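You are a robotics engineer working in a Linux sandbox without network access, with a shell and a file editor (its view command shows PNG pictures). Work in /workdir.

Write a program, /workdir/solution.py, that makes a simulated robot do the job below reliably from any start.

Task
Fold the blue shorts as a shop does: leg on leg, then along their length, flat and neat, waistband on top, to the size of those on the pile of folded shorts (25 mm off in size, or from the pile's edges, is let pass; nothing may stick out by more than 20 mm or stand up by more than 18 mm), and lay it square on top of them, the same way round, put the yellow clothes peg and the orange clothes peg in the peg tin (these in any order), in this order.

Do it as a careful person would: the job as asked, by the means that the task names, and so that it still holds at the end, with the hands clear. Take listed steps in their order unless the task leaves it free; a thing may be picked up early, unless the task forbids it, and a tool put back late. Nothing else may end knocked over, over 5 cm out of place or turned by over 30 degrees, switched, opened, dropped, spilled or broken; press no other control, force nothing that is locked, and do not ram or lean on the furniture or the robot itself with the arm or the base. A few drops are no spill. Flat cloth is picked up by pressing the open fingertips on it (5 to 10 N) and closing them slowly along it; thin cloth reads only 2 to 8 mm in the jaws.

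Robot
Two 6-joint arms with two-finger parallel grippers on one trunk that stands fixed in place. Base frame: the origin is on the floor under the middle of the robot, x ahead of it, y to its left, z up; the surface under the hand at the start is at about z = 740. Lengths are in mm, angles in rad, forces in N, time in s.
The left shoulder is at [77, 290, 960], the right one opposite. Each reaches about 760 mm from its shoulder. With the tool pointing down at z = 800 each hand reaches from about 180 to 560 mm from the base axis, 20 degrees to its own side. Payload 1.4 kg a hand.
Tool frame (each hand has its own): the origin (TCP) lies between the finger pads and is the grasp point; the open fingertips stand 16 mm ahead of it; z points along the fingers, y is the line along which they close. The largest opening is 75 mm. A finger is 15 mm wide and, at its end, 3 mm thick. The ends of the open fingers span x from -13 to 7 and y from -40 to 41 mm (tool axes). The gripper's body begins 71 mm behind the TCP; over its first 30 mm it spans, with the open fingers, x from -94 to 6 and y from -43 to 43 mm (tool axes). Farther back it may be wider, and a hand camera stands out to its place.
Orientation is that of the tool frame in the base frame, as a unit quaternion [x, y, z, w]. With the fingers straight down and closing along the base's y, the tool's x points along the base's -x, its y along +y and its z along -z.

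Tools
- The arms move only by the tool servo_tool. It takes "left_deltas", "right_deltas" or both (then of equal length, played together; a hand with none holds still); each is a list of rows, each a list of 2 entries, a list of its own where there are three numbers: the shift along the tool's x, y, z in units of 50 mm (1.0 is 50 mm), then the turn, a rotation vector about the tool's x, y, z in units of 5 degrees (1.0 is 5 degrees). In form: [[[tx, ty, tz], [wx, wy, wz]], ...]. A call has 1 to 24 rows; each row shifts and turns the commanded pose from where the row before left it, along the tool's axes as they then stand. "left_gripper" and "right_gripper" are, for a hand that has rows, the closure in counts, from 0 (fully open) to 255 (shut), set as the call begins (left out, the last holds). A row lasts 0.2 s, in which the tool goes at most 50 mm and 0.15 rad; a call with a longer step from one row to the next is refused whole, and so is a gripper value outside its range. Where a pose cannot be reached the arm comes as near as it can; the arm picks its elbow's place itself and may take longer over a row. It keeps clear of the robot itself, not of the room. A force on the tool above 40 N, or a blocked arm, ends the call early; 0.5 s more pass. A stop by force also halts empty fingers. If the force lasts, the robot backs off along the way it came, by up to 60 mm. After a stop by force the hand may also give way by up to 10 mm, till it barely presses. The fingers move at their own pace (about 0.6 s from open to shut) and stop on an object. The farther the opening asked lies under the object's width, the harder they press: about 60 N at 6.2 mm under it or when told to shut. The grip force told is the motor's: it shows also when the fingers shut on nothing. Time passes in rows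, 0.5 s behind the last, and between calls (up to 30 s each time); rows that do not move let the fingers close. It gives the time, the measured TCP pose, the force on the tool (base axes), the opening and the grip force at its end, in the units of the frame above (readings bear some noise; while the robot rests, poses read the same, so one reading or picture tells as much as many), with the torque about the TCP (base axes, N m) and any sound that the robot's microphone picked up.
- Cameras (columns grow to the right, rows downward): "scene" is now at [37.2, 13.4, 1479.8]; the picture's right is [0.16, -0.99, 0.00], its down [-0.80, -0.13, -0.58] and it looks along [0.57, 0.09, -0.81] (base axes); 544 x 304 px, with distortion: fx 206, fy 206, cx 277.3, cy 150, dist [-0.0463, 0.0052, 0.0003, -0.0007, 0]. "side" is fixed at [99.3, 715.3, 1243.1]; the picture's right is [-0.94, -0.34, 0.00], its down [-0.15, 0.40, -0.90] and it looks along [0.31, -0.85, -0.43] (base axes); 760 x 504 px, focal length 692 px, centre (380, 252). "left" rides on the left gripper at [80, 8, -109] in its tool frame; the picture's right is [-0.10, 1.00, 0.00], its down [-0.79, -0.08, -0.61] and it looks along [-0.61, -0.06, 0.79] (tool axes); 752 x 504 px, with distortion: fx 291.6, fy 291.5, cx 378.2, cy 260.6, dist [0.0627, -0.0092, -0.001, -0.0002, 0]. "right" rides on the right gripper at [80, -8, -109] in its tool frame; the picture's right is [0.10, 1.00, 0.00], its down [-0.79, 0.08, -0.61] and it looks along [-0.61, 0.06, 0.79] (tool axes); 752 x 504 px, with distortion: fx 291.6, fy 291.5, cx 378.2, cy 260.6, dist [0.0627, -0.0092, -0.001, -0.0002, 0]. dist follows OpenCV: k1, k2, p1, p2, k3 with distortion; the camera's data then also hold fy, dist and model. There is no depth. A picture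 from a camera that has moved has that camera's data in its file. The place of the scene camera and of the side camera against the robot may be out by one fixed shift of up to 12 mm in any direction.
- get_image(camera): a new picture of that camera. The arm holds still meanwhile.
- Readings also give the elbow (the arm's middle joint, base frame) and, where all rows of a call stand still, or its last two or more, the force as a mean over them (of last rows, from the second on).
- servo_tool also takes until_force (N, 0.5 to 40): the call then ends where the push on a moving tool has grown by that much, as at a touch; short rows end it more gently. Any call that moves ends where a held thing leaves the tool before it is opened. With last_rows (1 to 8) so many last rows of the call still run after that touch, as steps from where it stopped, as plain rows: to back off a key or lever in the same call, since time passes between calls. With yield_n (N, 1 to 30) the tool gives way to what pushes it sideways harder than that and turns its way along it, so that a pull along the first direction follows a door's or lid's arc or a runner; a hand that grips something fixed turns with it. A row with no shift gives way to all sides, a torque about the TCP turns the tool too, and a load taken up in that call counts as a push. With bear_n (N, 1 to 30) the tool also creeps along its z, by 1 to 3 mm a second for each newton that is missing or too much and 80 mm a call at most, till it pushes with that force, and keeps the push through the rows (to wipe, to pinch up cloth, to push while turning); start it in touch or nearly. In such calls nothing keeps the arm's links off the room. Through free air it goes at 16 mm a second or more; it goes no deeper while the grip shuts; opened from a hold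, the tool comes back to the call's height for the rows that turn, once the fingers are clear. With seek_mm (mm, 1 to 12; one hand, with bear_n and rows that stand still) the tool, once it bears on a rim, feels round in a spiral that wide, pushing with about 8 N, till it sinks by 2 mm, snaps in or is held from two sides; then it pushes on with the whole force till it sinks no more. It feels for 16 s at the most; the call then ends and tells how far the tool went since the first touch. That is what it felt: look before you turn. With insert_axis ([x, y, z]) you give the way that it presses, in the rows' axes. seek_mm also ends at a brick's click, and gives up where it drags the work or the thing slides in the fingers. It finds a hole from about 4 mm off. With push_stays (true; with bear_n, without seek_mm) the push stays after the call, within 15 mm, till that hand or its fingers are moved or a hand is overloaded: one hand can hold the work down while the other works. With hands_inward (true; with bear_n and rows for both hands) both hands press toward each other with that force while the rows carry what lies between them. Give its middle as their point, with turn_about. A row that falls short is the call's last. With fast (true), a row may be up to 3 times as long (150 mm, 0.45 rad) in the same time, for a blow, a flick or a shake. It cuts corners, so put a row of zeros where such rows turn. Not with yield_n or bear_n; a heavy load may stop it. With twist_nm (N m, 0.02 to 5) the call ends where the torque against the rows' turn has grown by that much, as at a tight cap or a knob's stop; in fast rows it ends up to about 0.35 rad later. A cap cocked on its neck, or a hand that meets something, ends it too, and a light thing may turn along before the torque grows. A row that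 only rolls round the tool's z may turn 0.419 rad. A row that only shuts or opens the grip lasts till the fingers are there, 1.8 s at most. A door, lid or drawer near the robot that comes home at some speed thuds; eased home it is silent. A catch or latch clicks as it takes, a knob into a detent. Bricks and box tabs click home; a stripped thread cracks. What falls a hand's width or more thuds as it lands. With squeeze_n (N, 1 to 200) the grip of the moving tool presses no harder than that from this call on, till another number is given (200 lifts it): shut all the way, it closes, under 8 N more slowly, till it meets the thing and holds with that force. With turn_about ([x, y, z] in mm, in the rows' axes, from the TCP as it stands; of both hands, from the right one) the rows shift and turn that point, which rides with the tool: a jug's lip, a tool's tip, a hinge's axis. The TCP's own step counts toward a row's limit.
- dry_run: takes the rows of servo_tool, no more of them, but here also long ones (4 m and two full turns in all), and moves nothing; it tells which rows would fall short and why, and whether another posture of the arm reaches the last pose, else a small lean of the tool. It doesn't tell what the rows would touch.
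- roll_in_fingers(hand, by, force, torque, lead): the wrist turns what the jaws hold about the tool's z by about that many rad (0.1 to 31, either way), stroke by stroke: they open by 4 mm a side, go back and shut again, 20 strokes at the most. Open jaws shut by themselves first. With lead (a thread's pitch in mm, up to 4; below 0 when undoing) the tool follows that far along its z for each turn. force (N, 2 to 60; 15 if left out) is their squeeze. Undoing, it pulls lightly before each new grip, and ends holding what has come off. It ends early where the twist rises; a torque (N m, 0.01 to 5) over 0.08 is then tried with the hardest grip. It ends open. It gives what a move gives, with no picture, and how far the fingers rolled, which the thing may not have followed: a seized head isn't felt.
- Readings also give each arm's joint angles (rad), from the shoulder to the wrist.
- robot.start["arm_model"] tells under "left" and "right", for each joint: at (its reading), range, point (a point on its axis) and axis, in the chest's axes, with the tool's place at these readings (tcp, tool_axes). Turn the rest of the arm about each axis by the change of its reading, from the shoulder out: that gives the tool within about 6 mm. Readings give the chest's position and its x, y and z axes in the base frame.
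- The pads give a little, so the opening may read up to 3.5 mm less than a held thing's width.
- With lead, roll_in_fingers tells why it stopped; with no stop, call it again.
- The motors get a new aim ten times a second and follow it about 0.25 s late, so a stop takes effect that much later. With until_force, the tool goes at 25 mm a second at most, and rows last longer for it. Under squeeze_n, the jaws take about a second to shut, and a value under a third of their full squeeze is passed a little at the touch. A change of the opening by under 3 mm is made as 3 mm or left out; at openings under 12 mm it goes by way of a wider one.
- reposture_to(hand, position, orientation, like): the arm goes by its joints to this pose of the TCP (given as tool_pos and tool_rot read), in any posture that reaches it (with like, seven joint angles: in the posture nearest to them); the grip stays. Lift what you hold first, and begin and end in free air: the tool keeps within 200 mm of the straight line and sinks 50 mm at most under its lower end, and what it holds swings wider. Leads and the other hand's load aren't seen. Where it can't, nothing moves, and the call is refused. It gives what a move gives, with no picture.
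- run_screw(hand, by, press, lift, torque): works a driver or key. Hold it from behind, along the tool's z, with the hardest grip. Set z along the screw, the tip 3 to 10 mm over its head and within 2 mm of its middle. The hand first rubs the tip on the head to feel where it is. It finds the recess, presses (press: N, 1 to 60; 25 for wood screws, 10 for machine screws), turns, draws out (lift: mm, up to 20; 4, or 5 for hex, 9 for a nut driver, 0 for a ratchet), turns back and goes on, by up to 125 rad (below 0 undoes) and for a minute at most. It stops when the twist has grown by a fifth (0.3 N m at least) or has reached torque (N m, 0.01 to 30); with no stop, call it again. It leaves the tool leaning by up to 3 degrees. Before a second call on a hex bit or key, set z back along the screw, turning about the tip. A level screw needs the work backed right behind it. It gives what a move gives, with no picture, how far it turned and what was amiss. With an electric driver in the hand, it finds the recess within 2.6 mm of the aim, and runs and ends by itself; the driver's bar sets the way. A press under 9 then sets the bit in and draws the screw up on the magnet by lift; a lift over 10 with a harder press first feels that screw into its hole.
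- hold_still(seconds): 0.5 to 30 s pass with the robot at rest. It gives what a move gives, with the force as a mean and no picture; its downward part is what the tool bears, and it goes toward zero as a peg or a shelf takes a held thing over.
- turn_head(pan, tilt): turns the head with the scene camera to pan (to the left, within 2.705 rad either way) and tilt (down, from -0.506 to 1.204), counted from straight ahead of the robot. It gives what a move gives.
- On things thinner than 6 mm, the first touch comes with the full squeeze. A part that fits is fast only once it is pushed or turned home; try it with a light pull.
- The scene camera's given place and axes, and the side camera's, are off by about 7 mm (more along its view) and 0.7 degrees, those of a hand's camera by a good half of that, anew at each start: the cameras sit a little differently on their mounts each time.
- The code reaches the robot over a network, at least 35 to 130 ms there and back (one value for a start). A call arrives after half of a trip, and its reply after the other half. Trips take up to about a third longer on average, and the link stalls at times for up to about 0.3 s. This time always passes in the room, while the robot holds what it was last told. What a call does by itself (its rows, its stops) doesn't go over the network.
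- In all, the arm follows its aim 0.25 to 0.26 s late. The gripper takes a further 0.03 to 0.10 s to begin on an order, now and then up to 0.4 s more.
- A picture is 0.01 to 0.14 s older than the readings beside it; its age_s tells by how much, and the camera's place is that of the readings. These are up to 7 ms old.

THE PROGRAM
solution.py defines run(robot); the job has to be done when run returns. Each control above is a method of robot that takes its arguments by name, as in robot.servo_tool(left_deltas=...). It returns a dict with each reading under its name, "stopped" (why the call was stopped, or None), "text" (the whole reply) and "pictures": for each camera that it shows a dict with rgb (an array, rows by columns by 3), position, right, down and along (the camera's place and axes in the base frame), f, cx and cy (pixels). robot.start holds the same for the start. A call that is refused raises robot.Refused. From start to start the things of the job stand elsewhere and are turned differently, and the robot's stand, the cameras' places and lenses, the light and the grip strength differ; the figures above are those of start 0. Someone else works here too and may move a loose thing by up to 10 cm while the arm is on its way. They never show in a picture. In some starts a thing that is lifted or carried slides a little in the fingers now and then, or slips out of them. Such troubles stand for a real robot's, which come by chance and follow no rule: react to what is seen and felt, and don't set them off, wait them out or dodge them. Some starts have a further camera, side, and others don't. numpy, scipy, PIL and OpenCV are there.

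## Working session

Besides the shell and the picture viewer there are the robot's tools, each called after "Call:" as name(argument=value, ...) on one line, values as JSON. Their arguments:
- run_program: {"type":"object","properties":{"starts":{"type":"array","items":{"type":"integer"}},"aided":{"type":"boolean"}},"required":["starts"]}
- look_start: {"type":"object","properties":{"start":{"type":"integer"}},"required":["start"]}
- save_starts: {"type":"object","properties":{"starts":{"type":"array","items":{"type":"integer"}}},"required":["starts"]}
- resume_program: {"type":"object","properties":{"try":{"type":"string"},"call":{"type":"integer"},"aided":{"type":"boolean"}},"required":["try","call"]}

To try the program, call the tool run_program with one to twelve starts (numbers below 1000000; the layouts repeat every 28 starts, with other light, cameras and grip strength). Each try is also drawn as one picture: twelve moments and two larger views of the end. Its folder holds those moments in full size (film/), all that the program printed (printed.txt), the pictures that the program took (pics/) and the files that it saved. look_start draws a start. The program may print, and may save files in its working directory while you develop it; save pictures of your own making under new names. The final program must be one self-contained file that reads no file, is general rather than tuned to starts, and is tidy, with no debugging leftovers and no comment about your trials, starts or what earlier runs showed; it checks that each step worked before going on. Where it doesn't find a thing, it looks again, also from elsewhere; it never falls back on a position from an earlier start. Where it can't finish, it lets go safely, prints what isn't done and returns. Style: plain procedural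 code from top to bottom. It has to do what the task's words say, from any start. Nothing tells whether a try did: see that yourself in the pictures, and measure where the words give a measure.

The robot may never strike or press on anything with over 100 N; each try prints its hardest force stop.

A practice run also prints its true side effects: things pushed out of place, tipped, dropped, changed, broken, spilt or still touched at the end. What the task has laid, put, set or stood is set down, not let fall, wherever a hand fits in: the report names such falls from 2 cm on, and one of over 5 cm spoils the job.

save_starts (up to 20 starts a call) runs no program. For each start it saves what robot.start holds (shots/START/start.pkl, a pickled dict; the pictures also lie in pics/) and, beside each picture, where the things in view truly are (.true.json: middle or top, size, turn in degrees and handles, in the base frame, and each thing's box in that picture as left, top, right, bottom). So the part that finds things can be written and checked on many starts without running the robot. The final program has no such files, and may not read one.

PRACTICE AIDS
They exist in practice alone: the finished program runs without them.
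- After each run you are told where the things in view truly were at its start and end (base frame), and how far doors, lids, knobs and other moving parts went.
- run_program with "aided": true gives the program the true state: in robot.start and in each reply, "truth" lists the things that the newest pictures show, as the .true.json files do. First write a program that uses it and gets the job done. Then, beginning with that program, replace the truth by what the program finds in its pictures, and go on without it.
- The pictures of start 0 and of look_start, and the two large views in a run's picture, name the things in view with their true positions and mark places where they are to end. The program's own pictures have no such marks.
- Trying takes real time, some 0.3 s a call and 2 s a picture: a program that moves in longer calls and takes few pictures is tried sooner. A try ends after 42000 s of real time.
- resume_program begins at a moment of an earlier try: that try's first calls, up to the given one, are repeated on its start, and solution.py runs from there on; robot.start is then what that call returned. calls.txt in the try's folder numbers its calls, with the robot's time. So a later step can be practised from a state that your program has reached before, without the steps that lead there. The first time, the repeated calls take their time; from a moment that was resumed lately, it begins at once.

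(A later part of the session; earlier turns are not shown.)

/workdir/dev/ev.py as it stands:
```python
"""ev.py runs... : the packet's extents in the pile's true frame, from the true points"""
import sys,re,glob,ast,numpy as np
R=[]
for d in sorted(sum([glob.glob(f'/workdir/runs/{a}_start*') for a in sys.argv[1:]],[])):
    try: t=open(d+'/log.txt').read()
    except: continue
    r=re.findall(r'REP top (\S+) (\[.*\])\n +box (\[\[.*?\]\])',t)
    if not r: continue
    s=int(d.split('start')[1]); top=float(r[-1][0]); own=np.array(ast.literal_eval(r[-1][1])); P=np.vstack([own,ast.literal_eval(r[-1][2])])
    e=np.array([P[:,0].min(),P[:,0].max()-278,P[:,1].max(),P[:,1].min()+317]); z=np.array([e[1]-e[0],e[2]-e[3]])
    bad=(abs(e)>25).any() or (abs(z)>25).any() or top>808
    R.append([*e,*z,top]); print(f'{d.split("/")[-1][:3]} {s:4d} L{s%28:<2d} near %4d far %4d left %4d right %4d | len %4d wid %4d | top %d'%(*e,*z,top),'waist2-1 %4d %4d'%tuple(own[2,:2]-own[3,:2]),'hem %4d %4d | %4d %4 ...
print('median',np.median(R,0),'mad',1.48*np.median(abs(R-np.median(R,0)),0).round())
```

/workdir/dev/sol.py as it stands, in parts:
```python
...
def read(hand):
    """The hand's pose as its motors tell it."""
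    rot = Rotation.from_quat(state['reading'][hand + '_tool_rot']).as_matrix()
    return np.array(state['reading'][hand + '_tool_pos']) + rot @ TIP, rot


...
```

```bash
cd /workdir; cp dev/sol_062.py solution.py; cd dev; python ev.py 065; for d in ../runs/065_start*; do echo "== ${d#*start}"; grep -E 'FORCE|Laid|On the|!!|\?\?|Trace|Error|Not done|REPOST' $d/log.txt | cut -c1-200;  grep -E '^(press|harder|pinch)' $d/log.txt | head -3 | cut -c1-90 | tr '\n' ';'; echo; done
```

```text
065  835 L23 near  -13 far   -4 left   -1 right    7 | len    9 wid   -8 | top 797 waist2-1  -15   13 hem  201 -310 |  183 -298 n=1 
065  868 L0  near   -8 far   -2 left    1 right   15 | len    6 wid  -14 | top 800 waist2-1  -21  -12 hem  229 -288 |  198 -302 n=1 
065  870 L2  near   -8 far    0 left   -1 right    5 | len    8 wid   -6 | top 802 waist2-1  -13    1 hem  196 -312 |  186 -305 n=1 
065  872 L4  near  -34 far   30 left   17 right   18 | len   64 wid   -1 | top 811 waist2-1  -83 -173 hem  264  -53 |  154 -299 n=3 BAD
065  876 L8  near   -6 far   -5 left   -1 right    7 | len    1 wid   -8 | top 799 waist2-1   -9    5 hem  215 -301 |  190 -310 n=1 
065  877 L9  near   -3 far  -10 left   -1 right    1 | len   -7 wid   -2 | top 798 waist2-1  -10   13 hem  214 -316 |  192 -314 n=2 
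065  878 L10 near   -1 far    7 left    2 right   21 | len    8 wid  -19 | top 800 waist2-1  -13   -3 hem  212 -296 |  180 -295 n=2 
065  879 L11 near   -3 far   -2 left    5 right    0 | len    1 wid    5 | top 799 waist2-1  -14  -14 hem  201 -310 |  167 -317 n=1 
065  883 L15 near  -15 far  -12 left    0 right   -4 | len    3 wid    4 | top 799 waist2-1  -15  -10 hem  186 -318 |  175 -321 n=1 
065  887 L19 near  -10 far  -12 left    4 right    3 | len   -2 wid    1 | top 799 waist2-1   -8   10 hem  209 -313 |  179 -314 n=1 
065  891 L23 near  -16 far  -11 left    3 right    3 | len    5 wid    0 | top 803 waist2-1   -8    5 hem  219 -300 |  176 -314 n=1 
065  895 L27 near  -13 far   -6 left   -6 right   -7 | len    7 wid    1 | top 801 waist2-1  -12   -7 hem  193 -319 |  174 -324 n=1 
median [-9.000e+00 -4.500e+00  5.000e-01  4.000e+00  5.500e+00 -1.500e+00
  7.995e+02] mad [7.4  7.4  2.96 5.92 4.44 7.4  1.48]
== 835
   !! ["left hand out of reach, approached as far as the arm can: row 1 (row 1: the arm would meet the robot's body; short by 1.0 mm and 0.052 rad)"] [[39.32, 0.09], [2.82, 0.02]]
Laid out: waistband at 282 (least 276), left edge at 18.
On the pile: waistband at 271 (least 266), left edge at 8.
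press t=18 | l [216 541 743] d=[-1  4 11] Fz=7 w=53.9;harder t=18 | l [216 540 743] d=[-1  4 17] Fz=11 w=53.7;pinch t=23 | l [231 542 742] d=[15  6 17] Fz=11 w=3.7;
== 868
Laid out: waistband at 282 (least 282), left edge at -2.
   !! ["left hand out of reach, approached as far as the arm can: row 1 (row 1: the arm can't take that pose from this posture; short by 0.0 mm and 0.052 rad)"] [[22.77, 0.06], [12.98, 0.04]]
   REPOSTURE left [29.4  0.1]
On the pile: waistband at 270 (least 266), left edge at 2.
press t=17 | l [282 555 746] d=[ 3  3 15] Fz=8 w=53.9;harder t=18 | l [282 554 745] d=[ 3  3 21] Fz=12 w=53.8;pinch t=22 | l [297 555 745] d=[18  3 21] Fz=12 w=3.7;
== 870
Laid out: waistband at 281 (least 276), left edge at 13.
On the pile: waistband at 272 (least 270), left edge at 4.
press t=18 | l [294 605 747] d=[ 5  2 18] Fz=7 w=53.9;harder t=18 | l [294 605 746] d=[ 5  2 24] Fz=10 w=53.9;pinch t=22 | l [308 605 746] d=[19  3 24] Fz=10 w=4.7;
== 872
   !! ["left hand out of reach, approached as far as the arm can: row 1 (row 1: the arm would meet the robot's body; short by 1.0 mm and 0.07 rad)"] [[44.69, 0.11], [0.93, 0.02]]
Laid out: waistband at 291 (least 266), left edge at 74.
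Laid out: waistband at 276 (least 252), left edge at 70.
Laid out: waistband at 290 (least 270), left edge at 76.
On the pile: waistband at 284 (least 258), left edge at 70.
Not done: the blue shorts folded square on the pile
press t=17 | l [241 485 745] d=[ 4  1 12] Fz=10 w=53.8;harder t=18 | l [241 485 744] d=[ 4  1 16] Fz=14 w=53.8;pinch t=22 | l [258 486 743] d=[20  1 15] Fz=12 w=7.5;
== 876
   ?? [[43.31, 0.07], [61.89, 0.14]] []
   ?? [[46.95, 0.11], [63.15, 0.15]] []
Laid out: waistband at 280 (least 276), left edge at 8.
On the pile: waistband at 268 (least 264), left edge at 4.
press t=13 | l [579 372 752] d=[18  5 39] Fz=11 w=74.9 | r [586  53 764] d=[24 17 54] Fz=9;press t=33 | l [281 493 748] d=[ 4  2 15] Fz=13 w=53.5;harder t=33 | l [281 493 748] d=[ 4  2 15] Fz=13 w=53.5;
== 877
Laid out: waistband at 262 (least 260), left edge at 2.
Laid out: waistband at 264 (least 260), left edge at 4.
   ?? [[57.61, 0.1], [2.0, 0.02]] []
On the pile: waistband at 262 (least 258), left edge at 2.
press t=19 | l [222 487 749] d=[ 2  4 17] Fz=16 w=54.0;harder t=19 | l [222 487 749] d=[ 2  4 17] Fz=16 w=54.0;pinch t=26 | l [236 488 748] d=[15  5 16] Fz=15 w=5.1;
== 878
   ?? [[56.21, 0.16], [5.69, 0.02]] []
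Laid out: waistband at 256 (least 250), left edge at 16.
Laid out: waistband at 290 (least 288), left edge at 8.
On the pile: waistband at 278 (least 274), left edge at 8.
press t=20 | l [358 440 748] d=[10  3 15] Fz=9 w=54.0;harder t=21 | l [360 441 748] d=[12  4 20] Fz=16 w=53.8;pinch t=23 | l [372 448 748] d=[24 11 20] Fz=13 w=4.0;
== 879
Laid out: waistband at 286 (least 282), left edge at 2.
On the pile: waistband at 266 (least 260), left edge at 6.
press t=18 | l [333 447 744] d=[ 3  4 12] Fz=7 w=53.8;harder t=19 | l [337 448 743] d=[ 7  5 17] Fz=14 w=53.8;pinch t=24 | l [355 453 745] d=[24 10 19] Fz=12 w=6.1;
== 883
   !! ["left hand out of reach, approached as far as the arm can: row 2 (row 2: the arm would meet the robot's body; short by 1.0 mm and 0.07 rad)"] [[36.0, 0.07], [3.32, 0.02]]
Laid out: waistband at 274 (least 272), left edge at -2.
On the pile: waistband at 264 (least 262), left edge at 0.
press t=20 | l [248 486 742] d=[ 4 -2  9] Fz=11 w=53.8;harder t=20 | l [248 486 742] d=[ 4 -2 11] Fz=15 w=53.8;pinch t=25 | l [263 491 743] d=[18  4 12] Fz=12 w=7.6;
== 887
Laid out: waistband at 268 (least 264), left edge at 8.
On the pile: waistband at 262 (least 260), left edge at 4.
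press t=20 | l [282 541 751] d=[ 3  6 21] Fz=13 w=54.1;harder t=20 | l [282 541 751] d=[ 3  6 21] Fz=13 w=54.1;pinch t=27 | l [292 542 751] d=[13  7 21] Fz=11 w=3.5;
== 891
   !! ["left hand out of reach, approached as far as the arm can: row 2 (row 2: the arm would meet the robot's body; short by 2.0 mm and 0.105 rad)"] [[40.29, 0.07], [4.1, 0.02]]
Laid out: waistband at 269 (least 266), left edge at 8.
On the pile: waistband at 262 (least 260), left edge at 0.
press t=19 | l [230 550 745] d=[-2  4 14] Fz=9 w=53.8;harder t=20 | l [230 550 745] d=[-2  4 18] Fz=11 w=53.8;pinch t=24 | l [242 551 744] d=[11  5 17] Fz=11 w=4.2;
== 895
Laid out: waistband at 286 (least 282), left edge at 4.
On the pile: waistband at 268 (least 264), left edge at 2.
press t=17 | l [294 473 745] d=[ 1  1 12] Fz=9 w=53.9;harder t=18 | l [294 473 744] d=[ 1  1 16] Fz=14 w=53.7;pinch t=22 | l [312 476 743] d=[19  4 15] Fz=12 w=7.3;
```

```bash
cd /workdir; cmp solution.py dev/sol_062.py && echo same; cut -c1-260 runs/065_start872/log.txt
```

```text
same
flat [224.6 206.4   0. ]
    true top 757.0 [[215, -107, 746], [215, 527, 746], [695, 408, 747], [694, 15, 750], [695, 210, 743]]
  mount [-2.4 -2.7  0. ]
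  locate left blue True [ 4. -1. -1.] [ 0.2  1.1 -5.4] [119]
  locate left blue True [11. -2.  2.] [ 2.2  0.3 -5.2] [127]
  down to [1. 2. 0.] d [ 4. -0.  7.]
press t=17 | l [241 485 745] d=[ 4  1 12] Fz=10 w=53.8
harder t=18 | l [241 485 744] d=[ 4  1 16] Fz=14 w=53.8
pinch t=22 | l [258 486 743] d=[20  1 15] Fz=12 w=7.5
  down to [ 1.  2. -2.] d [ 1. -2.  8.]
press t=40 | l [326 -89 748] d=[ 3 -5 22] Fz=10 w=18.2
  down to [ 2. -2. -5.] d [ 5.  0. 12.]
press t=50 | l [292 -84 748] d=[ 5 -2 26] Fz=10 w=18.2
Move cut short: out of reach
   !! ["left hand out of reach, approached as far as the arm can: row 1 (row 1: the arm would meet the robot's body; short by 1.0 mm and 0.07 rad)"] [[44.69, 0.11], [0.93, 0.02]]
smoothed t=56 | l [261 -82 792] d=[ -3   5 -17] Fz=-2 w=74.9
pile [ 376.1 -119.5   -2.3] true [ 373.6 -117.2   -2. ]
halved [211.8 200.8   1.2] scene err [-7.4  1.3  0.4]
    true top 766.0 [[218, -116, 742], [228, -112, 758], [692, 28, 756], [693, 16, 748], [687, 208, 750]]
  locate left red True [-8. -3. -8.] [-0.9  1.4 -3.1] [68]
  locate right red True [-3.  5.  6.] [1.9 1.  0.6] [116]
  locate left red True [-10.  -5.  -8.] [-1.7  2.9 -2.1] [68, 53]
  locate right red True [-2.  7. 10.] [ 1.   1.5 -0.5] [116, 68]
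  locate left blue True [-1.  2.  2.] [-1.2 -0.9 -6. ] [413]
  locate right blue True [1. 7. 2.] [ 1.7  1.8 -1.2] [464]
  down to [ 0.  1. -0.] [-1. -2. -3.] d [2. 2. 8.] [ 2.  2. 13.]
press t=74 | l [427 172 748] d=[ 7 -1 24] Fz=13 w=74.9 | r [429 -39 748] d=[ 3  4 27] Fz=9 w=74.9
harder t=74 | l [427 172 748] d=[ 7 -1 24] Fz=13 w=74.9
harder t=74 | r [429 -39 748] d=[ 3  4 27] Fz=9 w=74.9
pinch t=80 | l [430 163 749] d=[10 -9 24] Fz=12 w=8.1 | r [431 -34 747] d=[ 5  9 27] Fz=10 w=10.7
hang t=83 | l [ 403   58 1056] d=[-11  -1 -24] Fz=-4 w=7.0 | r [ 424 -145 1093] d=[ 0 12 -5] Fz=0 w=9.9
  grips [ -24. -247.]
pile [ 374.6 -120.1   -1.8] true [ 373.6 -117.2   -2. ]
sag t=86 | l [ 478 -152 1100] d=[-10  -4 -33] Fz=-3 w=7.0 | r [ 482 -360 1128] d=[ 3 11 -5] Fz=2 w=7.8
   dry every row is in reach
sag t=91 | l [ 454 -156  853] d=[ 4 -6 -7] Fz=-4 w=7.0 | r [ 442 -363  838] d=[14  9  7] Fz=-4 w=7.5
sag t=93 | l [ 400 -151  808] d=[ 1 -4 -1] Fz=-1 w=6.8 | r [ 393 -360  797] d=[13  9  2] Fz=-5 w=7.5
    REP top 829.0 [[244, -7, 773], [202, -281, 774], [267, -174, 776], [325, -19, 765], [269, 13, 780]]
        box [[202, -281, 774], [263, 70, 749], [31, 10, 814], [12, -262, 815], [150, -79, 785]] 0.32 {}
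Laid out: waistband at 291 (least 266), left edge at 74.
pile None true [ 373.6 -117.2   -2. ]
sag t=97 | l [ 480 -152 1107] d=[ -8  -1 -26] Fz=-4 w=7.0 | r [ 477 -364 1115] d=[ -2   9 -18] Fz=-1 w=7.5
   dry every row is in reach
sag t=103 | l [ 452 -157  846] d=[ 2 -6 -7] Fz=-4 w=6.8 | r [ 423 -364  846] d=[7 9 1] Fz=-4 w=7.5
sag t=104 | l [ 401 -150  802] d=[ 0 -3 -7] Fz=-2 w=6.8 | r [ 390 -360  804] d=[3 9 3] Fz=0 w=7.5
    REP top 823.0 [[154, -2, 775], [166, -271, 773], [205, -147, 773], [317, -27, 749], [273, 1, 780]]
        box [[179, -276, 774], [269, 69, 758], [32, 12, 808], [10, -262, 821], [146, -77, 787]] 0.3 {}
Laid out: waistband at 276 (least 252), left edge at 70.
pile None true [ 373.6 -117.2   -2. ]
sag t=109 | l [ 480 -152 1108] d=[ -8  -2 -25] Fz=-4 w=6.8 | r [ 477 -365 1115] d=[ -2   8 -18] Fz=-3 w=7.5
   dry every row is in reach
sag t=114 | l [ 452 -157  844] d=[ 2 -7 -7] Fz=-4 w=6.5 | r [ 400 -361  842] d=[ 5 12 -4] Fz=-4 w=7.5
sag t=116 | l [ 401 -151  802] d=[ 0 -4 -7] Fz=-2 w=6.5 | r [ 384 -361  802] d=[-5  9 -4] Fz=2 w=7.5
    REP top 823.0 [[269, -51, 776], [168, -286, 773], [247, -167, 777], [319, -8, 748], [266, 6, 781]]
        box [[173, -290, 785], [292, 49, 742], [33, 10, 809], [6, -264, 820], [153, -79, 784]] 0.32 {}
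Laid out: waistband at 290 (least 270), left edge at 76.
sag t=117 | l [ 394 -155  801] d=[ 3 -9 10] Fz=1 w=6.5 | r [ 370 -364  790] d=[12  4  3] Fz=-4 w=7.5
sag t=118 | l [ 391 -151  796] d=[ 3 -9 11] Fz=1 w=6.5 | r [ 349 -356  787] d=[9 7 2] Fz=-2 w=7.5
release t=124 | l [ 391 -150  795] d=[ 2 -7 13] Fz=2 w=22.6 | r [ 348 -362  787] d=[4 3 3] Fz=2 w=22.6
  down to [-0. -0.  2.] d [ 5.  1. 13.]
press t=136 | l [ 420 -146  776] d=[11 -8 37] Fz=10 w=7.8
  down to [ 2. -2. 12.] d [-1. -2.  3.]
press t=144 | l [ 386 -192  775] d=[  5 -11  27] Fz=5 w=7.8
    REP top 811.0 [[264, -53, 778], [154, -299, 773], [225, -179, 776], [308, -6, 754], [252, -3, 787]]
        box [[154, -299, 773], [304, 17, 753], [7, 7, 782], [-34, -257, 772], [135, -84, 779]] 0.35 {}
On the pile: waistband at 284 (least 258), left edge at 70.
Not done: the blue shorts folded square on the pile
end t=148
```

View /workdir/runs/065_start872/film.png

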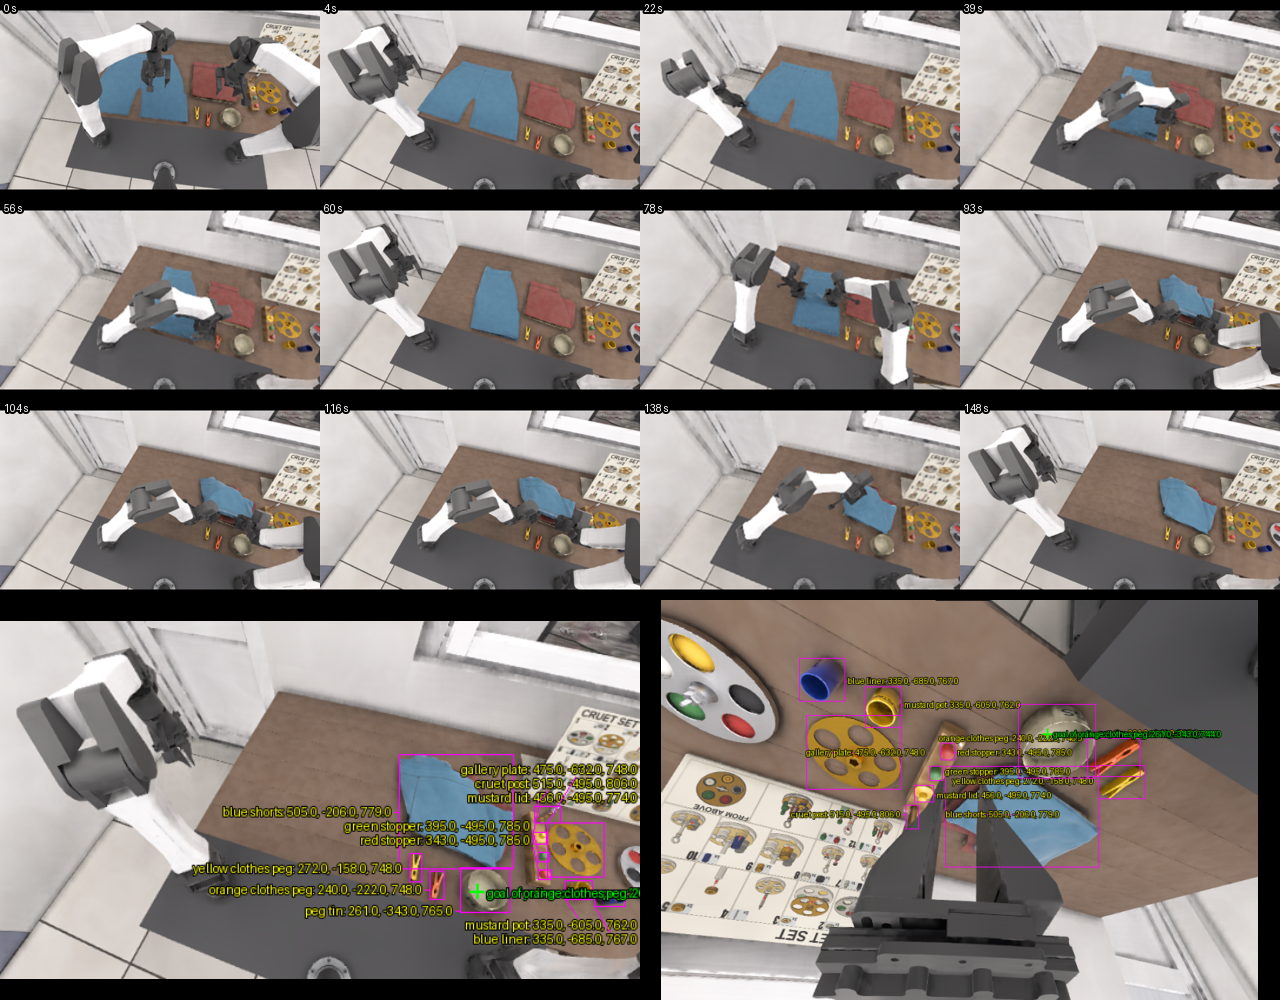

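```bash
cd /workdir; cp dev/sol.py dev/sol_066.py; cp dev/sol.py solution.py; python -c "import ast;ast.parse(open('solution.py').read())"; tail -12 solution.py
```

```text
        let_go()


def run(robot):
    state.update({'robot': robot, 'reading': robot.start, 'head': None,
                  'camera error': {camera: np.zeros(3) for camera in ('scene', *HANDS)},
                  'hand error': {hand: (np.zeros(3), np.eye(3)) for hand in HANDS}})
    state['aim'] = {hand: read(hand) for hand in HANDS}
    stand_aside()
    carry_out('the blue shorts folded square on the pile', fold_shorts)
    for colour, side in zip(pegs_in_order(), (-10, 13)):
        carry_out(f'the {colour} peg in the tin', put_peg_away, colour, side)
```

Call:
run_program(starts=[897,899,900,901,902,903,905,906,908,912,916,919])

```text
start 897: the program ran to its end; ended at 211 s after 171 calls; force stops 0; side effects: none; picture: runs/066_start897/film.png
truly, at the start (base frame, mm): blue shorts middle [503.0, 310.0, 743.0], its own corners (two of the hem, then the upper outer ends) [[265.0, -7.0, 746.0], [265.0, 627.0, 746.0], [745.0, 508.0, 747.0], [744.0, 115.0, 750.0]], the middle of its top edge [745.0, 310.0, 743.0], 100% lying open; yellow clothes peg middle [370.0, -46.0, 748.0], turned -35.0 degrees; peg tin top [327.0, -240.0, 744.0], turned -105.0 degrees; orange clothes peg middle [353.0, -119.0, 748.0], turned -5.0 degrees; peg tin middle [327.0, -240.0, 765.0], turned -105.0 degrees; red stopper middle [393.0, -395.0, 785.0], turned -90.0 degrees; folded red shorts middle [599.0, -162.0, 764.0], turned -91.0 degrees; green stopper middle [445.0, -395.0, 785.0], turned -90.0 degrees; folded beige shorts middle [593.0, -157.0, 748.0], turned -93.0 degrees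; mustard lid middle [506.0, -395.0, 774.0], turned -90.0 degrees; cruet post middle [565.0, -395.0, 806.0], turned -90.0 degrees; mustard pot middle [385.0, -505.0, 762.0], turned -90.0 degrees
truly, at the end (base frame, mm): blue shorts middle [582.0, -137.0, 781.0], its own corners (two of the hem, then the upper outer ends) [[653.0, -328.0, 779.0], [649.0, -316.0, 774.0], [715.0, -191.0, 790.0], [731.0, -193.0, 780.0]], the middle of its top edge [723.0, -4.0, 790.0], 31% lying open; yellow clothes peg middle [329.0, -224.0, 752.0], turned -1.0 degrees; peg tin top [328.0, -239.0, 744.0], turned -105.0 degrees; orange clothes peg middle [327.0, -258.0, 752.0], turned 2.0 degrees; mustard pot middle [385.0, -505.0, 762.0], turned -90.0 degrees; red stopper middle [393.0, -395.0, 785.0], turned -90.0 degrees; blue liner middle [385.0, -585.0, 767.0], turned -90.0 degrees; green stopper middle [445.0, -395.0, 785.0], turned -90.0 degrees; mustard lid middle [506.0, -395.0, 774.0], turned -90.0 degrees; peg tin middle [328.0, -239.0, 765.0], turned -105.0 degrees; gallery plate middle [525.0, -532.0, 748.0], turned -90.0 degrees; cruet post middle [565.0, -395.0, 806.0], turned -90.0 degrees; cruet base middle [500.0, -740.0, 768.0], turned -90.0 degrees
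Laid out: waistband at 270 (least 264), left edge at 18.
On the pile: waistband at 262 (least 260), left edge at 4.
Done: the blue shorts folded square on the pile
Done: the orange peg in the tin
Done: the yellow peg in the tin

start 899: the program ran to its end; ended at 212 s after 164 calls; force stops 0; side effects: none; picture: runs/066_start899/film.png
truly, at the start (base frame, mm): blue shorts middle [503.0, 210.0, 743.0], its own corners (two of the hem, then the upper outer ends) [[265.0, -107.0, 746.0], [265.0, 527.0, 746.0], [745.0, 408.0, 747.0], [744.0, 15.0, 750.0]], the middle of its top edge [745.0, 210.0, 743.0], 100% lying open; yellow clothes peg middle [245.0, -189.0, 748.0], turned 70.0 degrees; peg tin top [403.0, -329.0, 744.0], turned -86.0 degrees; orange clothes peg middle [386.0, -197.0, 748.0], turned 7.0 degrees; peg tin middle [403.0, -329.0, 765.0], turned -86.0 degrees; red stopper middle [393.0, -495.0, 785.0], turned -90.0 degrees; green stopper middle [445.0, -495.0, 785.0], turned -90.0 degrees; folded red shorts middle [640.0, -256.0, 764.0], turned -87.0 degrees; folded beige shorts middle [633.0, -250.0, 748.0], turned -90.0 degrees; mustard lid middle [506.0, -495.0, 774.0], turned -90.0 degrees
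truly, at the end (base frame, mm): blue shorts middle [621.0, -228.0, 781.0], its own corners (two of the hem, then the upper outer ends) [[710.0, -396.0, 782.0], [703.0, -391.0, 777.0], [760.0, -284.0, 799.0], [776.0, -278.0, 778.0]], the middle of its top edge [766.0, -98.0, 793.0], 31% lying open; yellow clothes peg middle [405.0, -325.0, 753.0], turned -14.0 degrees; peg tin top [407.0, -336.0, 744.0], turned -79.0 degrees; orange clothes peg middle [407.0, -347.0, 753.0], turned -13.0 degrees; red stopper middle [393.0, -495.0, 785.0], turned -90.0 degrees; green stopper middle [445.0, -495.0, 785.0], turned -90.0 degrees; mustard pot middle [385.0, -605.0, 762.0], turned -90.0 degrees; blue liner middle [385.0, -685.0, 767.0], turned -90.0 degrees; peg tin middle [407.0, -336.0, 765.0], turned -79.0 degrees; mustard lid middle [506.0, -495.0, 774.0], turned -90.0 degrees; cruet post middle [565.0, -495.0, 806.0], turned -90.0 degrees; gallery plate middle [525.0, -632.0, 748.0], turned -90.0 degrees
Laid out: waistband at 282 (least 278), left edge at 8.
On the pile: waistband at 270 (least 268), left edge at 2.
Done: the blue shorts folded square on the pile
Done: the orange peg in the tin
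Done: the yellow peg in the tin

start 900: the program ran to its end; ended at 195 s after 156 calls; force stops 0; side effects: none; picture: runs/066_start900/film.png
truly, at the start (base frame, mm): blue shorts middle [453.0, 210.0, 743.0], its own corners (two of the hem, then the upper outer ends) [[215.0, -107.0, 746.0], [215.0, 527.0, 746.0], [695.0, 408.0, 747.0], [694.0, 15.0, 750.0]], the middle of its top edge [695.0, 210.0, 743.0], 100% lying open; yellow clothes peg middle [272.0, -158.0, 748.0], turned 1.0 degrees; peg tin top [261.0, -343.0, 744.0], turned -100.0 degrees; orange clothes peg middle [240.0, -222.0, 748.0], turned -7.0 degrees; peg tin middle [261.0, -343.0, 765.0], turned -100.0 degrees; folded red shorts middle [507.0, -280.0, 764.0], turned -92.0 degrees; folded beige shorts middle [501.0, -274.0, 748.0], turned -94.0 degrees; red stopper middle [343.0, -495.0, 785.0], turned -90.0 degrees; green stopper middle [395.0, -495.0, 785.0], turned -90.0 degrees; mustard lid middle [456.0, -495.0, 774.0], turned -90.0 degrees; cruet post middle [515.0, -495.0, 806.0], turned -90.0 degrees; mustard pot middle [335.0, -605.0, 762.0], turned -90.0 degrees
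truly, at the end (base frame, mm): blue shorts middle [483.0, -255.0, 781.0], its own corners (two of the hem, then the upper outer ends) [[548.0, -438.0, 780.0], [543.0, -431.0, 774.0], [619.0, -325.0, 792.0], [636.0, -312.0, 779.0]], the middle of its top edge [641.0, -136.0, 790.0], 31% lying open; yellow clothes peg middle [251.0, -328.0, 752.0], turned 4.0 degrees; peg tin top [259.0, -340.0, 744.0], turned -100.0 degrees; orange clothes peg middle [255.0, -359.0, 752.0], turned -1.0 degrees; red stopper middle [343.0, -495.0, 785.0], turned -90.0 degrees; green stopper middle [395.0, -495.0, 785.0], turned -90.0 degrees; mustard pot middle [335.0, -605.0, 762.0], turned -90.0 degrees; peg tin middle [259.0, -340.0, 765.0], turned -100.0 degrees; blue liner middle [335.0, -685.0, 767.0], turned -90.0 degrees; mustard lid middle [456.0, -495.0, 774.0], turned -90.0 degrees; cruet post middle [515.0, -495.0, 806.0], turned -90.0 degrees; gallery plate middle [475.0, -632.0, 748.0], turned -90.0 degrees
Move cut short: out of reach
Laid out: waistband at 276 (least 272), left edge at 10.
On the pile: waistband at 268 (least 266), left edge at 2.
Done: the blue shorts folded square on the pile
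Done: the orange peg in the tin
Done: the yellow peg in the tin

start 901: the program ran to its end; ended at 202 s after 165 calls; force stops 0; side effects: none; picture: runs/066_start901/film.png
truly, at the start (base frame, mm): blue shorts middle [503.0, 260.0, 743.0], its own corners (two of the hem, then the upper outer ends) [[265.0, -57.0, 746.0], [265.0, 577.0, 746.0], [745.0, 458.0, 747.0], [744.0, 65.0, 750.0]], the middle of its top edge [745.0, 260.0, 743.0], 100% lying open; yellow clothes peg middle [318.0, -84.0, 748.0], turned 16.0 degrees; peg tin top [367.0, -267.0, 744.0], turned -98.0 degrees; orange clothes peg middle [300.0, -142.0, 748.0], turned 10.0 degrees; peg tin middle [367.0, -267.0, 765.0], turned -98.0 degrees; folded red shorts middle [618.0, -214.0, 764.0], turned -84.0 degrees; folded beige shorts middle [612.0, -209.0, 748.0], turned -87.0 degrees; red stopper middle [393.0, -445.0, 785.0], turned -90.0 degrees; green stopper middle [445.0, -445.0, 785.0], turned -90.0 degrees; mustard lid middle [506.0, -445.0, 774.0], turned -90.0 degrees; cruet post middle [565.0, -445.0, 806.0], turned -90.0 degrees
truly, at the end (base frame, mm): blue shorts middle [595.0, -196.0, 781.0], its own corners (two of the hem, then the upper outer ends) [[701.0, -358.0, 779.0], [694.0, -352.0, 774.0], [737.0, -237.0, 792.0], [757.0, -230.0, 779.0]], the middle of its top edge [722.0, -52.0, 795.0], 31% lying open; yellow clothes peg middle [368.0, -256.0, 753.0], turned -8.0 degrees; peg tin top [370.0, -267.0, 744.0], turned -95.0 degrees; orange clothes peg middle [371.0, -282.0, 752.0], turned -5.0 degrees; red stopper middle [393.0, -445.0, 785.0], turned -90.0 degrees; mustard pot middle [385.0, -555.0, 762.0], turned -90.0 degrees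; green stopper middle [445.0, -445.0, 785.0], turned -90.0 degrees; blue liner middle [385.0, -635.0, 767.0], turned -90.0 degrees; mustard lid middle [506.0, -445.0, 774.0], turned -90.0 degrees; peg tin middle [370.0, -267.0, 765.0], turned -95.0 degrees; cruet post middle [565.0, -445.0, 806.0], turned -90.0 degrees; gallery plate middle [525.0, -582.0, 748.0], turned -90.0 degrees
Laid out: waistband at 282 (least 278), left edge at -12.
On the pile: waistband at 268 (least 260), left edge at -2.
Done: the blue shorts folded square on the pile
Done: the orange peg in the tin
Done: the yellow peg in the tin

start 902: the program ran to its end; ended at 197 s after 159 calls; force stops 0; side effects: none; picture: runs/066_start902/film.png
truly, at the start (base frame, mm): blue shorts middle [553.0, 210.0, 743.0], its own corners (two of the hem, then the upper outer ends) [[315.0, -107.0, 746.0], [315.0, 527.0, 746.0], [795.0, 408.0, 747.0], [794.0, 15.0, 750.0]], the middle of its top edge [795.0, 210.0, 743.0], 100% lying open; yellow clothes peg middle [296.0, -163.0, 748.0], turned 95.0 degrees; peg tin top [358.0, -329.0, 744.0], turned -77.0 degrees; orange clothes peg middle [389.0, -164.0, 748.0], turned 31.0 degrees; peg tin middle [358.0, -329.0, 765.0], turned -77.0 degrees; folded red shorts middle [622.0, -274.0, 764.0], turned -87.0 degrees; folded beige shorts middle [615.0, -268.0, 748.0], turned -90.0 degrees; red stopper middle [443.0, -495.0, 785.0], turned -90.0 degrees; green stopper middle [495.0, -495.0, 785.0], turned -90.0 degrees
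truly, at the end (base frame, mm): blue shorts middle [604.0, -253.0, 781.0], its own corners (two of the hem, then the upper outer ends) [[693.0, -422.0, 786.0], [679.0, -415.0, 774.0], [741.0, -314.0, 786.0], [766.0, -297.0, 779.0]], the middle of its top edge [745.0, -127.0, 797.0], 31% lying open; yellow clothes peg middle [361.0, -320.0, 752.0], turned -176.0 degrees; peg tin top [358.0, -329.0, 744.0], turned -77.0 degrees; orange clothes peg middle [360.0, -349.0, 752.0], turned 10.0 degrees; red stopper middle [443.0, -495.0, 785.0], turned -90.0 degrees; peg tin middle [358.0, -329.0, 765.0], turned -77.0 degrees; mustard pot middle [435.0, -605.0, 762.0], turned -90.0 degrees; green stopper middle [495.0, -495.0, 785.0], turned -90.0 degrees; blue liner middle [435.0, -685.0, 767.0], turned -90.0 degrees; mustard lid middle [556.0, -495.0, 774.0], turned -90.0 degrees
Laid out: waistband at 290 (least 288), left edge at -8.
On the pile: waistband at 274 (least 270), left edge at -6.
Done: the blue shorts folded square on the pile
Done: the orange peg in the tin
Done: the yellow peg in the tin

start 903: the program ran to its end; ended at 190 s after 156 calls; force stops 0; side effects: none; picture: runs/066_start903/film.png
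truly, at the start (base frame, mm): blue shorts middle [503.0, 210.0, 743.0], its own corners (two of the hem, then the upper outer ends) [[265.0, -107.0, 746.0], [265.0, 527.0, 746.0], [745.0, 408.0, 747.0], [744.0, 15.0, 750.0]], the middle of its top edge [745.0, 210.0, 743.0], 100% lying open; yellow clothes peg middle [345.0, -135.0, 748.0], turned -162.0 degrees; peg tin top [363.0, -318.0, 744.0], turned -57.0 degrees; orange clothes peg middle [349.0, -202.0, 748.0], turned -13.0 degrees; peg tin middle [363.0, -318.0, 765.0], turned -57.0 degrees; red stopper middle [393.0, -495.0, 785.0], turned -90.0 degrees; green stopper middle [445.0, -495.0, 785.0], turned -90.0 degrees; folded red shorts middle [614.0, -254.0, 764.0], turned -85.0 degrees; folded beige shorts middle [607.0, -249.0, 748.0], turned -87.0 degrees; mustard lid middle [506.0, -495.0, 774.0], turned -90.0 degrees; cruet post middle [565.0, -495.0, 806.0], turned -90.0 degrees; mustard pot middle [385.0, -605.0, 762.0], turned -90.0 degrees
truly, at the end (base frame, mm): blue shorts middle [594.0, -237.0, 781.0], its own corners (two of the hem, then the upper outer ends) [[689.0, -401.0, 783.0], [668.0, -410.0, 773.0], [738.0, -279.0, 787.0], [758.0, -266.0, 779.0]], the middle of its top edge [723.0, -93.0, 797.0], 31% lying open; yellow clothes peg middle [364.0, -307.0, 753.0], turned -177.0 degrees; peg tin top [362.0, -321.0, 744.0], turned -59.0 degrees; orange clothes peg middle [362.0, -331.0, 752.0], turned -1.0 degrees; red stopper middle [393.0, -495.0, 785.0], turned -90.0 degrees; mustard pot middle [385.0, -605.0, 762.0], turned -90.0 degrees; green stopper middle [445.0, -495.0, 785.0], turned -90.0 degrees; blue liner middle [385.0, -685.0, 767.0], turned -90.0 degrees; peg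 tin middle [362.0, -321.0, 765.0], turned -59.0 degrees; mustard lid middle [506.0, -495.0, 774.0], turned -90.0 degrees; cruet post middle [565.0, -495.0, 806.0], turned -90.0 degrees; gallery plate middle [525.0, -632.0, 748.0], turned -90.0 degrees
Laid out: waistband at 288 (least 286), left edge at 0.
On the pile: waistband at 272 (least 266), left edge at 0.
Done: the blue shorts folded square on the pile
Done: the orange peg in the tin
Done: the yellow peg in the tin

start 905: the program ran to its end; ended at 187 s after 155 calls; force stops 0; side effects: none; picture: runs/066_start905/film.png
truly, at the start (base frame, mm): blue shorts middle [453.0, 210.0, 743.0], its own corners (two of the hem, then the upper outer ends) [[215.0, -107.0, 746.0], [215.0, 527.0, 746.0], [695.0, 408.0, 747.0], [694.0, 15.0, 750.0]], the middle of its top edge [695.0, 210.0, 743.0], 100% lying open; yellow clothes peg middle [256.0, -135.0, 748.0], turned -13.0 degrees; peg tin top [344.0, -357.0, 744.0], turned -104.0 degrees; orange clothes peg middle [363.0, -168.0, 748.0], turned 34.0 degrees; peg tin middle [344.0, -357.0, 765.0], turned -104.0 degrees; folded red shorts middle [614.0, -248.0, 764.0], turned -88.0 degrees; folded beige shorts middle [607.0, -243.0, 748.0], turned -90.0 degrees; red stopper middle [343.0, -495.0, 785.0], turned -90.0 degrees; green stopper middle [395.0, -495.0, 785.0], turned -90.0 degrees
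truly, at the end (base frame, mm): blue shorts middle [599.0, -221.0, 781.0], its own corners (two of the hem, then the upper outer ends) [[698.0, -393.0, 786.0], [688.0, -388.0, 777.0], [737.0, -260.0, 791.0], [751.0, -266.0, 779.0]], the middle of its top edge [725.0, -75.0, 782.0], 31% lying open; yellow clothes peg middle [339.0, -355.0, 752.0], turned 6.0 degrees; peg tin top [342.0, -363.0, 744.0], turned -101.0 degrees; orange clothes peg middle [343.0, -381.0, 752.0], turned 7.0 degrees; red stopper middle [343.0, -495.0, 785.0], turned -90.0 degrees; green stopper middle [395.0, -495.0, 785.0], turned -90.0 degrees; mustard pot middle [335.0, -605.0, 762.0], turned -90.0 degrees; blue liner middle [335.0, -685.0, 767.0], turned -90.0 degrees; peg tin middle [342.0, -363.0, 765.0], turned -101.0 degrees; mustard lid middle [456.0, -495.0, 774.0], turned -90.0 degrees; cruet post middle [515.0, -495.0, 806.0], turned -90.0 degrees; gallery plate middle [475.0, -632.0, 748.0], turned -90.0 degrees
Laid out: waistband at 266 (least 262), left edge at 13.
On the pile: waistband at 264 (least 258), left edge at 12.
Done: the blue shorts folded square on the pile
Done: the orange peg in the tin
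Done: the yellow peg in the tin

start 906: the program ran to its end; ended at 187 s after 154 calls; force stops 0; side effects: none; picture: runs/066_start906/film.png
truly, at the start (base frame, mm): blue shorts middle [553.0, 160.0, 743.0], its own corners (two of the hem, then the upper outer ends) [[315.0, -157.0, 746.0], [315.0, 477.0, 746.0], [795.0, 358.0, 747.0], [794.0, -35.0, 750.0]], the middle of its top edge [795.0, 160.0, 743.0], 100% lying open; yellow clothes peg middle [377.0, -183.0, 748.0], turned 7.0 degrees; peg tin top [443.0, -288.0, 744.0], turned -108.0 degrees; orange clothes peg middle [320.0, -256.0, 748.0], turned 3.0 degrees; peg tin middle [443.0, -288.0, 765.0], turned -108.0 degrees; red stopper middle [443.0, -545.0, 785.0], turned -90.0 degrees; green stopper middle [495.0, -545.0, 785.0], turned -90.0 degrees; folded red shorts middle [683.0, -305.0, 764.0], turned -87.0 degrees; folded beige shorts middle [677.0, -300.0, 748.0], turned -89.0 degrees; mustard lid middle [556.0, -545.0, 774.0], turned -90.0 degrees
truly, at the end (base frame, mm): blue shorts middle [667.0, -279.0, 781.0], its own corners (two of the hem, then the upper outer ends) [[754.0, -457.0, 768.0], [727.0, -423.0, 774.0], [812.0, -313.0, 789.0], [823.0, -328.0, 779.0]], the middle of its top edge [803.0, -137.0, 780.0], 32% lying open; yellow clothes peg middle [441.0, -295.0, 752.0], turned -9.0 degrees; peg tin top [442.0, -289.0, 744.0], turned -108.0 degrees; orange clothes peg middle [441.0, -274.0, 753.0], turned 0.0 degrees; red stopper middle [443.0, -545.0, 785.0], turned -90.0 degrees; mustard pot middle [435.0, -655.0, 762.0], turned -90.0 degrees; green stopper middle [495.0, -545.0, 785.0], turned -90.0 degrees; blue liner middle [435.0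, -735.0, 767.0], turned -90.0 degrees; mustard lid middle [556.0, -545.0, 774.0], turned -90.0 degrees; peg tin middle [442.0, -289.0, 765.0], turned -108.0 degrees
Laid out: waistband at 284 (least 280), left edge at 18.
On the pile: waistband at 270 (least 268), left edge at 14.
Done: the blue shorts folded square on the pile
Done: the yellow peg in the tin
Done: the orange peg in the tin

start 908: the program ran to its end; ended at 192 s after 154 calls; force stops 0; side effects: none; picture: runs/066_start908/film.png
truly, at the start (base frame, mm): blue shorts middle [553.0, 210.0, 743.0], its own corners (two of the hem, then the upper outer ends) [[315.0, -107.0, 746.0], [315.0, 527.0, 746.0], [795.0, 408.0, 747.0], [794.0, 15.0, 750.0]], the middle of its top edge [795.0, 210.0, 743.0], 100% lying open; yellow clothes peg middle [371.0, -149.0, 748.0], turned 10.0 degrees; peg tin top [377.0, -335.0, 744.0], turned -98.0 degrees; orange clothes peg middle [354.0, -221.0, 748.0], turned -1.0 degrees; peg tin middle [377.0, -335.0, 765.0], turned -98.0 degrees; red stopper middle [443.0, -495.0, 785.0], turned -90.0 degrees; folded red shorts middle [598.0, -293.0, 764.0], turned -87.0 degrees; folded beige shorts middle [592.0, -288.0, 748.0], turned -90.0 degrees; green stopper middle [495.0, -495.0, 785.0], turned -90.0 degrees; mustard lid middle [556.0, -495.0, 774.0], turned -90.0 degrees; cruet post middle [615.0, -495.0, 806.0], turned -90.0 degrees; mustard pot middle [435.0, -605.0, 762.0], turned -90.0 degrees
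truly, at the end (base frame, mm): blue shorts middle [574.0, -279.0, 781.0], its own corners (two of the hem, then the upper outer ends) [[640.0, -463.0, 779.0], [647.0, -454.0, 772.0], [708.0, -352.0, 777.0], [737.0, -295.0, 780.0]], the middle of its top edge [714.0, -159.0, 793.0], 31% lying open; yellow clothes peg middle [374.0, -323.0, 753.0], turned 4.0 degrees; peg tin top [373.0, -338.0, 744.0], turned -100.0 degrees; orange clothes peg middle [371.0, -354.0, 752.0], turned 4.0 degrees; red stopper middle [443.0, -495.0, 785.0], turned -90.0 degrees; mustard pot middle [435.0, -605.0, 762.0], turned -90.0 degrees; peg tin middle [373.0, -338.0, 765.0], turned -100.0 degrees; green stopper middle [495.0, -495.0, 785.0], turned -90.0 degrees; blue liner middle [435.0, -685.0, 767.0], turned -90.0 degrees; mustard lid middle [556.0, -495.0, 774.0], turned -90.0 degrees
Laid out: waistband at 286 (least 272), left edge at 10.
On the pile: waistband at 271 (least 258), left edge at 2.
Done: the blue shorts folded square on the pile
Done: the orange peg in the tin
Done: the yellow peg in the tin

start 912: the program ran to its end; ended at 196 s after 162 calls; force stops 0; side effects: none; picture: runs/066_start912/film.png
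truly, at the start (base frame, mm): blue shorts middle [553.0, 210.0, 743.0], its own corners (two of the hem, then the upper outer ends) [[315.0, -107.0, 746.0], [315.0, 527.0, 746.0], [795.0, 408.0, 747.0], [794.0, 15.0, 750.0]], the middle of its top edge [795.0, 210.0, 743.0], 100% lying open; yellow clothes peg middle [346.0, -133.0, 748.0], turned -8.0 degrees; peg tin top [423.0, -335.0, 744.0], turned -122.0 degrees; orange clothes peg middle [451.0, -217.0, 748.0], turned 26.0 degrees; peg tin middle [423.0, -335.0, 765.0], turned -122.0 degrees; red stopper middle [443.0, -495.0, 785.0], turned -90.0 degrees; green stopper middle [495.0, -495.0, 785.0], turned -90.0 degrees; mustard lid middle [556.0, -495.0, 774.0], turned -90.0 degrees; folded red shorts middle [669.0, -263.0, 764.0], turned -93.0 degrees; folded beige shorts middle [664.0, -257.0, 748.0], turned -95.0 degrees; cruet post middle [615.0, -495.0, 806.0], turned -90.0 degrees; mustard pot middle [435.0, -605.0, 762.0], turned -90.0 degrees
truly, at the end (base frame, mm): blue shorts middle [657.0, -237.0, 781.0], its own corners (two of the hem, then the upper outer ends) [[728.0, -414.0, 784.0], [709.0, -418.0, 776.0], [802.0, -292.0, 794.0], [810.0, -294.0, 778.0]], the middle of its top edge [807.0, -107.0, 787.0], 31% lying open; yellow clothes peg middle [397.0, -322.0, 753.0], turned -3.0 degrees; peg tin top [400.0, -334.0, 744.0], turned -122.0 degrees; orange clothes peg middle [402.0, -346.0, 752.0], turned -1.0 degrees; red stopper middle [443.0, -495.0, 785.0], turned -90.0 degrees; mustard pot middle [435.0, -605.0, 762.0], turned -90.0 degrees; peg tin middle [400.0, -334.0, 765.0], turned -122.0 degrees; green stopper middle [495.0, -495.0, 785.0], turned -90.0 degrees; blue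 liner middle [435.0, -685.0, 767.0], turned -90.0 degrees; mustard lid middle [556.0, -495.0, 774.0], turned -90.0 degrees; cruet post middle [615.0, -495.0, 806.0], turned -90.0 degrees
Laid out: waistband at 284 (least 278), left edge at 16.
On the pile: waistband at 276 (least 270), left edge at 8.
Done: the blue shorts folded square on the pile
Done: the orange peg in the tin
Done: the yellow peg in the tin

start 916: the program ran to its end; ended at 186 s after 159 calls; force stops 0; side effects: none; picture: runs/066_start916/film.png
truly, at the start (base frame, mm): blue shorts middle [503.0, 260.0, 743.0], its own corners (two of the hem, then the upper outer ends) [[265.0, -57.0, 746.0], [265.0, 577.0, 746.0], [745.0, 458.0, 747.0], [744.0, 65.0, 750.0]], the middle of its top edge [745.0, 260.0, 743.0], 100% lying open; yellow clothes peg middle [321.0, -96.0, 748.0], turned 6.0 degrees; peg tin top [335.0, -281.0, 744.0], turned -58.0 degrees; orange clothes peg middle [406.0, -152.0, 748.0], turned -1.0 degrees; peg tin middle [335.0, -281.0, 765.0], turned -58.0 degrees; red stopper middle [393.0, -445.0, 785.0], turned -90.0 degrees; green stopper middle [445.0, -445.0, 785.0], turned -90.0 degrees; mustard lid middle [506.0, -445.0, 774.0], turned -90.0 degrees; folded red shorts middle [662.0, -234.0, 764.0], turned -95.0 degrees; folded beige shorts middle [656.0, -228.0, 748.0], turned -97.0 degrees; cruet post middle [565.0, -445.0, 806.0], turned -90.0 degrees; mustard pot middle [385.0, -555.0, 762.0], turned -90.0 degrees
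truly, at the end (base frame, mm): blue shorts middle [643.0, -217.0, 781.0], its own corners (two of the hem, then the upper outer ends) [[702.0, -400.0, 783.0], [694.0, -400.0, 772.0], [770.0, -292.0, 794.0], [790.0, -283.0, 777.0]], the middle of its top edge [805.0, -112.0, 794.0], 31% lying open; yellow clothes peg middle [338.0, -274.0, 752.0], turned 5.0 degrees; peg tin top [338.0, -283.0, 744.0], turned -57.0 degrees; orange clothes peg middle [340.0, -301.0, 752.0], turned 10.0 degrees; red stopper middle [393.0, -445.0, 785.0], turned -90.0 degrees; mustard pot middle [385.0, -555.0, 762.0], turned -90.0 degrees; blue liner middle [385.0, -635.0, 767.0], turned -90.0 degrees; green stopper middle [445.0, -445.0, 785.0], turned -90.0 degrees; peg tin middle [338.0, -283.0, 765.0], turned -57.0 degrees; mustard lid middle [506.0, -445.0, 774.0], turned -90.0 degrees; cruet post middle [565.0, -445.0, 806.0], turned -90.0 degrees; gallery plate middle [525.0, -582.0, 748.0], turned -90.0 degrees
Laid out: waistband at 280 (least 280), left edge at -14.
Move cut short: out of reach
On the pile: waistband at 268 (least 266), left edge at -12.
Done: the blue shorts folded square on the pile
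Done: the orange peg in the tin
Done: the yellow peg in the tin

start 919: the program ran to its end; ended at 179 s after 151 calls; force stops 0; side effects: none; picture: runs/066_start919/film.png
truly, at the start (base frame, mm): blue shorts middle [453.0, 260.0, 743.0], its own corners (two of the hem, then the upper outer ends) [[215.0, -57.0, 746.0], [215.0, 577.0, 746.0], [695.0, 458.0, 747.0], [694.0, 65.0, 750.0]], the middle of its top edge [695.0, 260.0, 743.0], 100% lying open; yellow clothes peg middle [313.0, -75.0, 748.0], turned -7.0 degrees; peg tin top [247.0, -277.0, 744.0], turned -85.0 degrees; orange clothes peg middle [245.0, -159.0, 748.0], turned -74.0 degrees; peg tin middle [247.0, -277.0, 765.0], turned -85.0 degrees; folded red shorts middle [519.0, -234.0, 764.0], turned -87.0 degrees; folded beige shorts middle [513.0, -229.0, 748.0], turned -90.0 degrees; red stopper middle [343.0, -445.0, 785.0], turned -90.0 degrees; green stopper middle [395.0, -445.0, 785.0], turned -90.0 degrees; mustard lid middle [456.0, -445.0, 774.0], turned -90.0 degrees; cruet post middle [515.0, -445.0, 806.0], turned -90.0 degrees; mustard pot middle [335.0, -555.0, 762.0], turned -90.0 degrees
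truly, at the end (base frame, mm): blue shorts middle [498.0, -211.0, 781.0], its own corners (two of the hem, then the upper outer ends) [[586.0, -381.0, 780.0], [573.0, -381.0, 774.0], [643.0, -261.0, 791.0], [661.0, -248.0, 780.0]], the middle of its top edge [638.0, -71.0, 788.0], 31% lying open; yellow clothes peg middle [244.0, -272.0, 752.0], turned 2.0 degrees; peg tin top [247.0, -281.0, 744.0], turned -86.0 degrees; orange clothes peg middle [244.0, -303.0, 752.0], turned 4.0 degrees; red stopper middle [343.0, -445.0, 785.0], turned -90.0 degrees; mustard pot middle [335.0, -555.0, 762.0], turned -90.0 degrees; green stopper middle [395.0, -445.0, 785.0], turned -90.0 degrees; blue liner middle [335.0, -635.0, 767.0], turned -90.0 degrees; mustard lid middle [456.0, -445.0, 774.0], turned -90.0 degrees; peg tin middle [247.0, -281.0, 765.0], turned -86.0 degrees; cruet post middle [515.0, -445.0, 806.0], turned -90.0 degrees; gallery plate middle [475.0, -582.0, 748.0], turned -90.0 degrees; cruet base middle [450.0, -790.0, 768.0], turned -90.0 degrees
Move cut short: out of reach
Laid out: waistband at 282 (least 276), left edge at 10.
On the pile: waistband at 273 (least 266), left edge at 6.
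Done: the blue shorts folded square on the pile
Done: the orange peg in the tin
Done: the yellow peg in the tin
```

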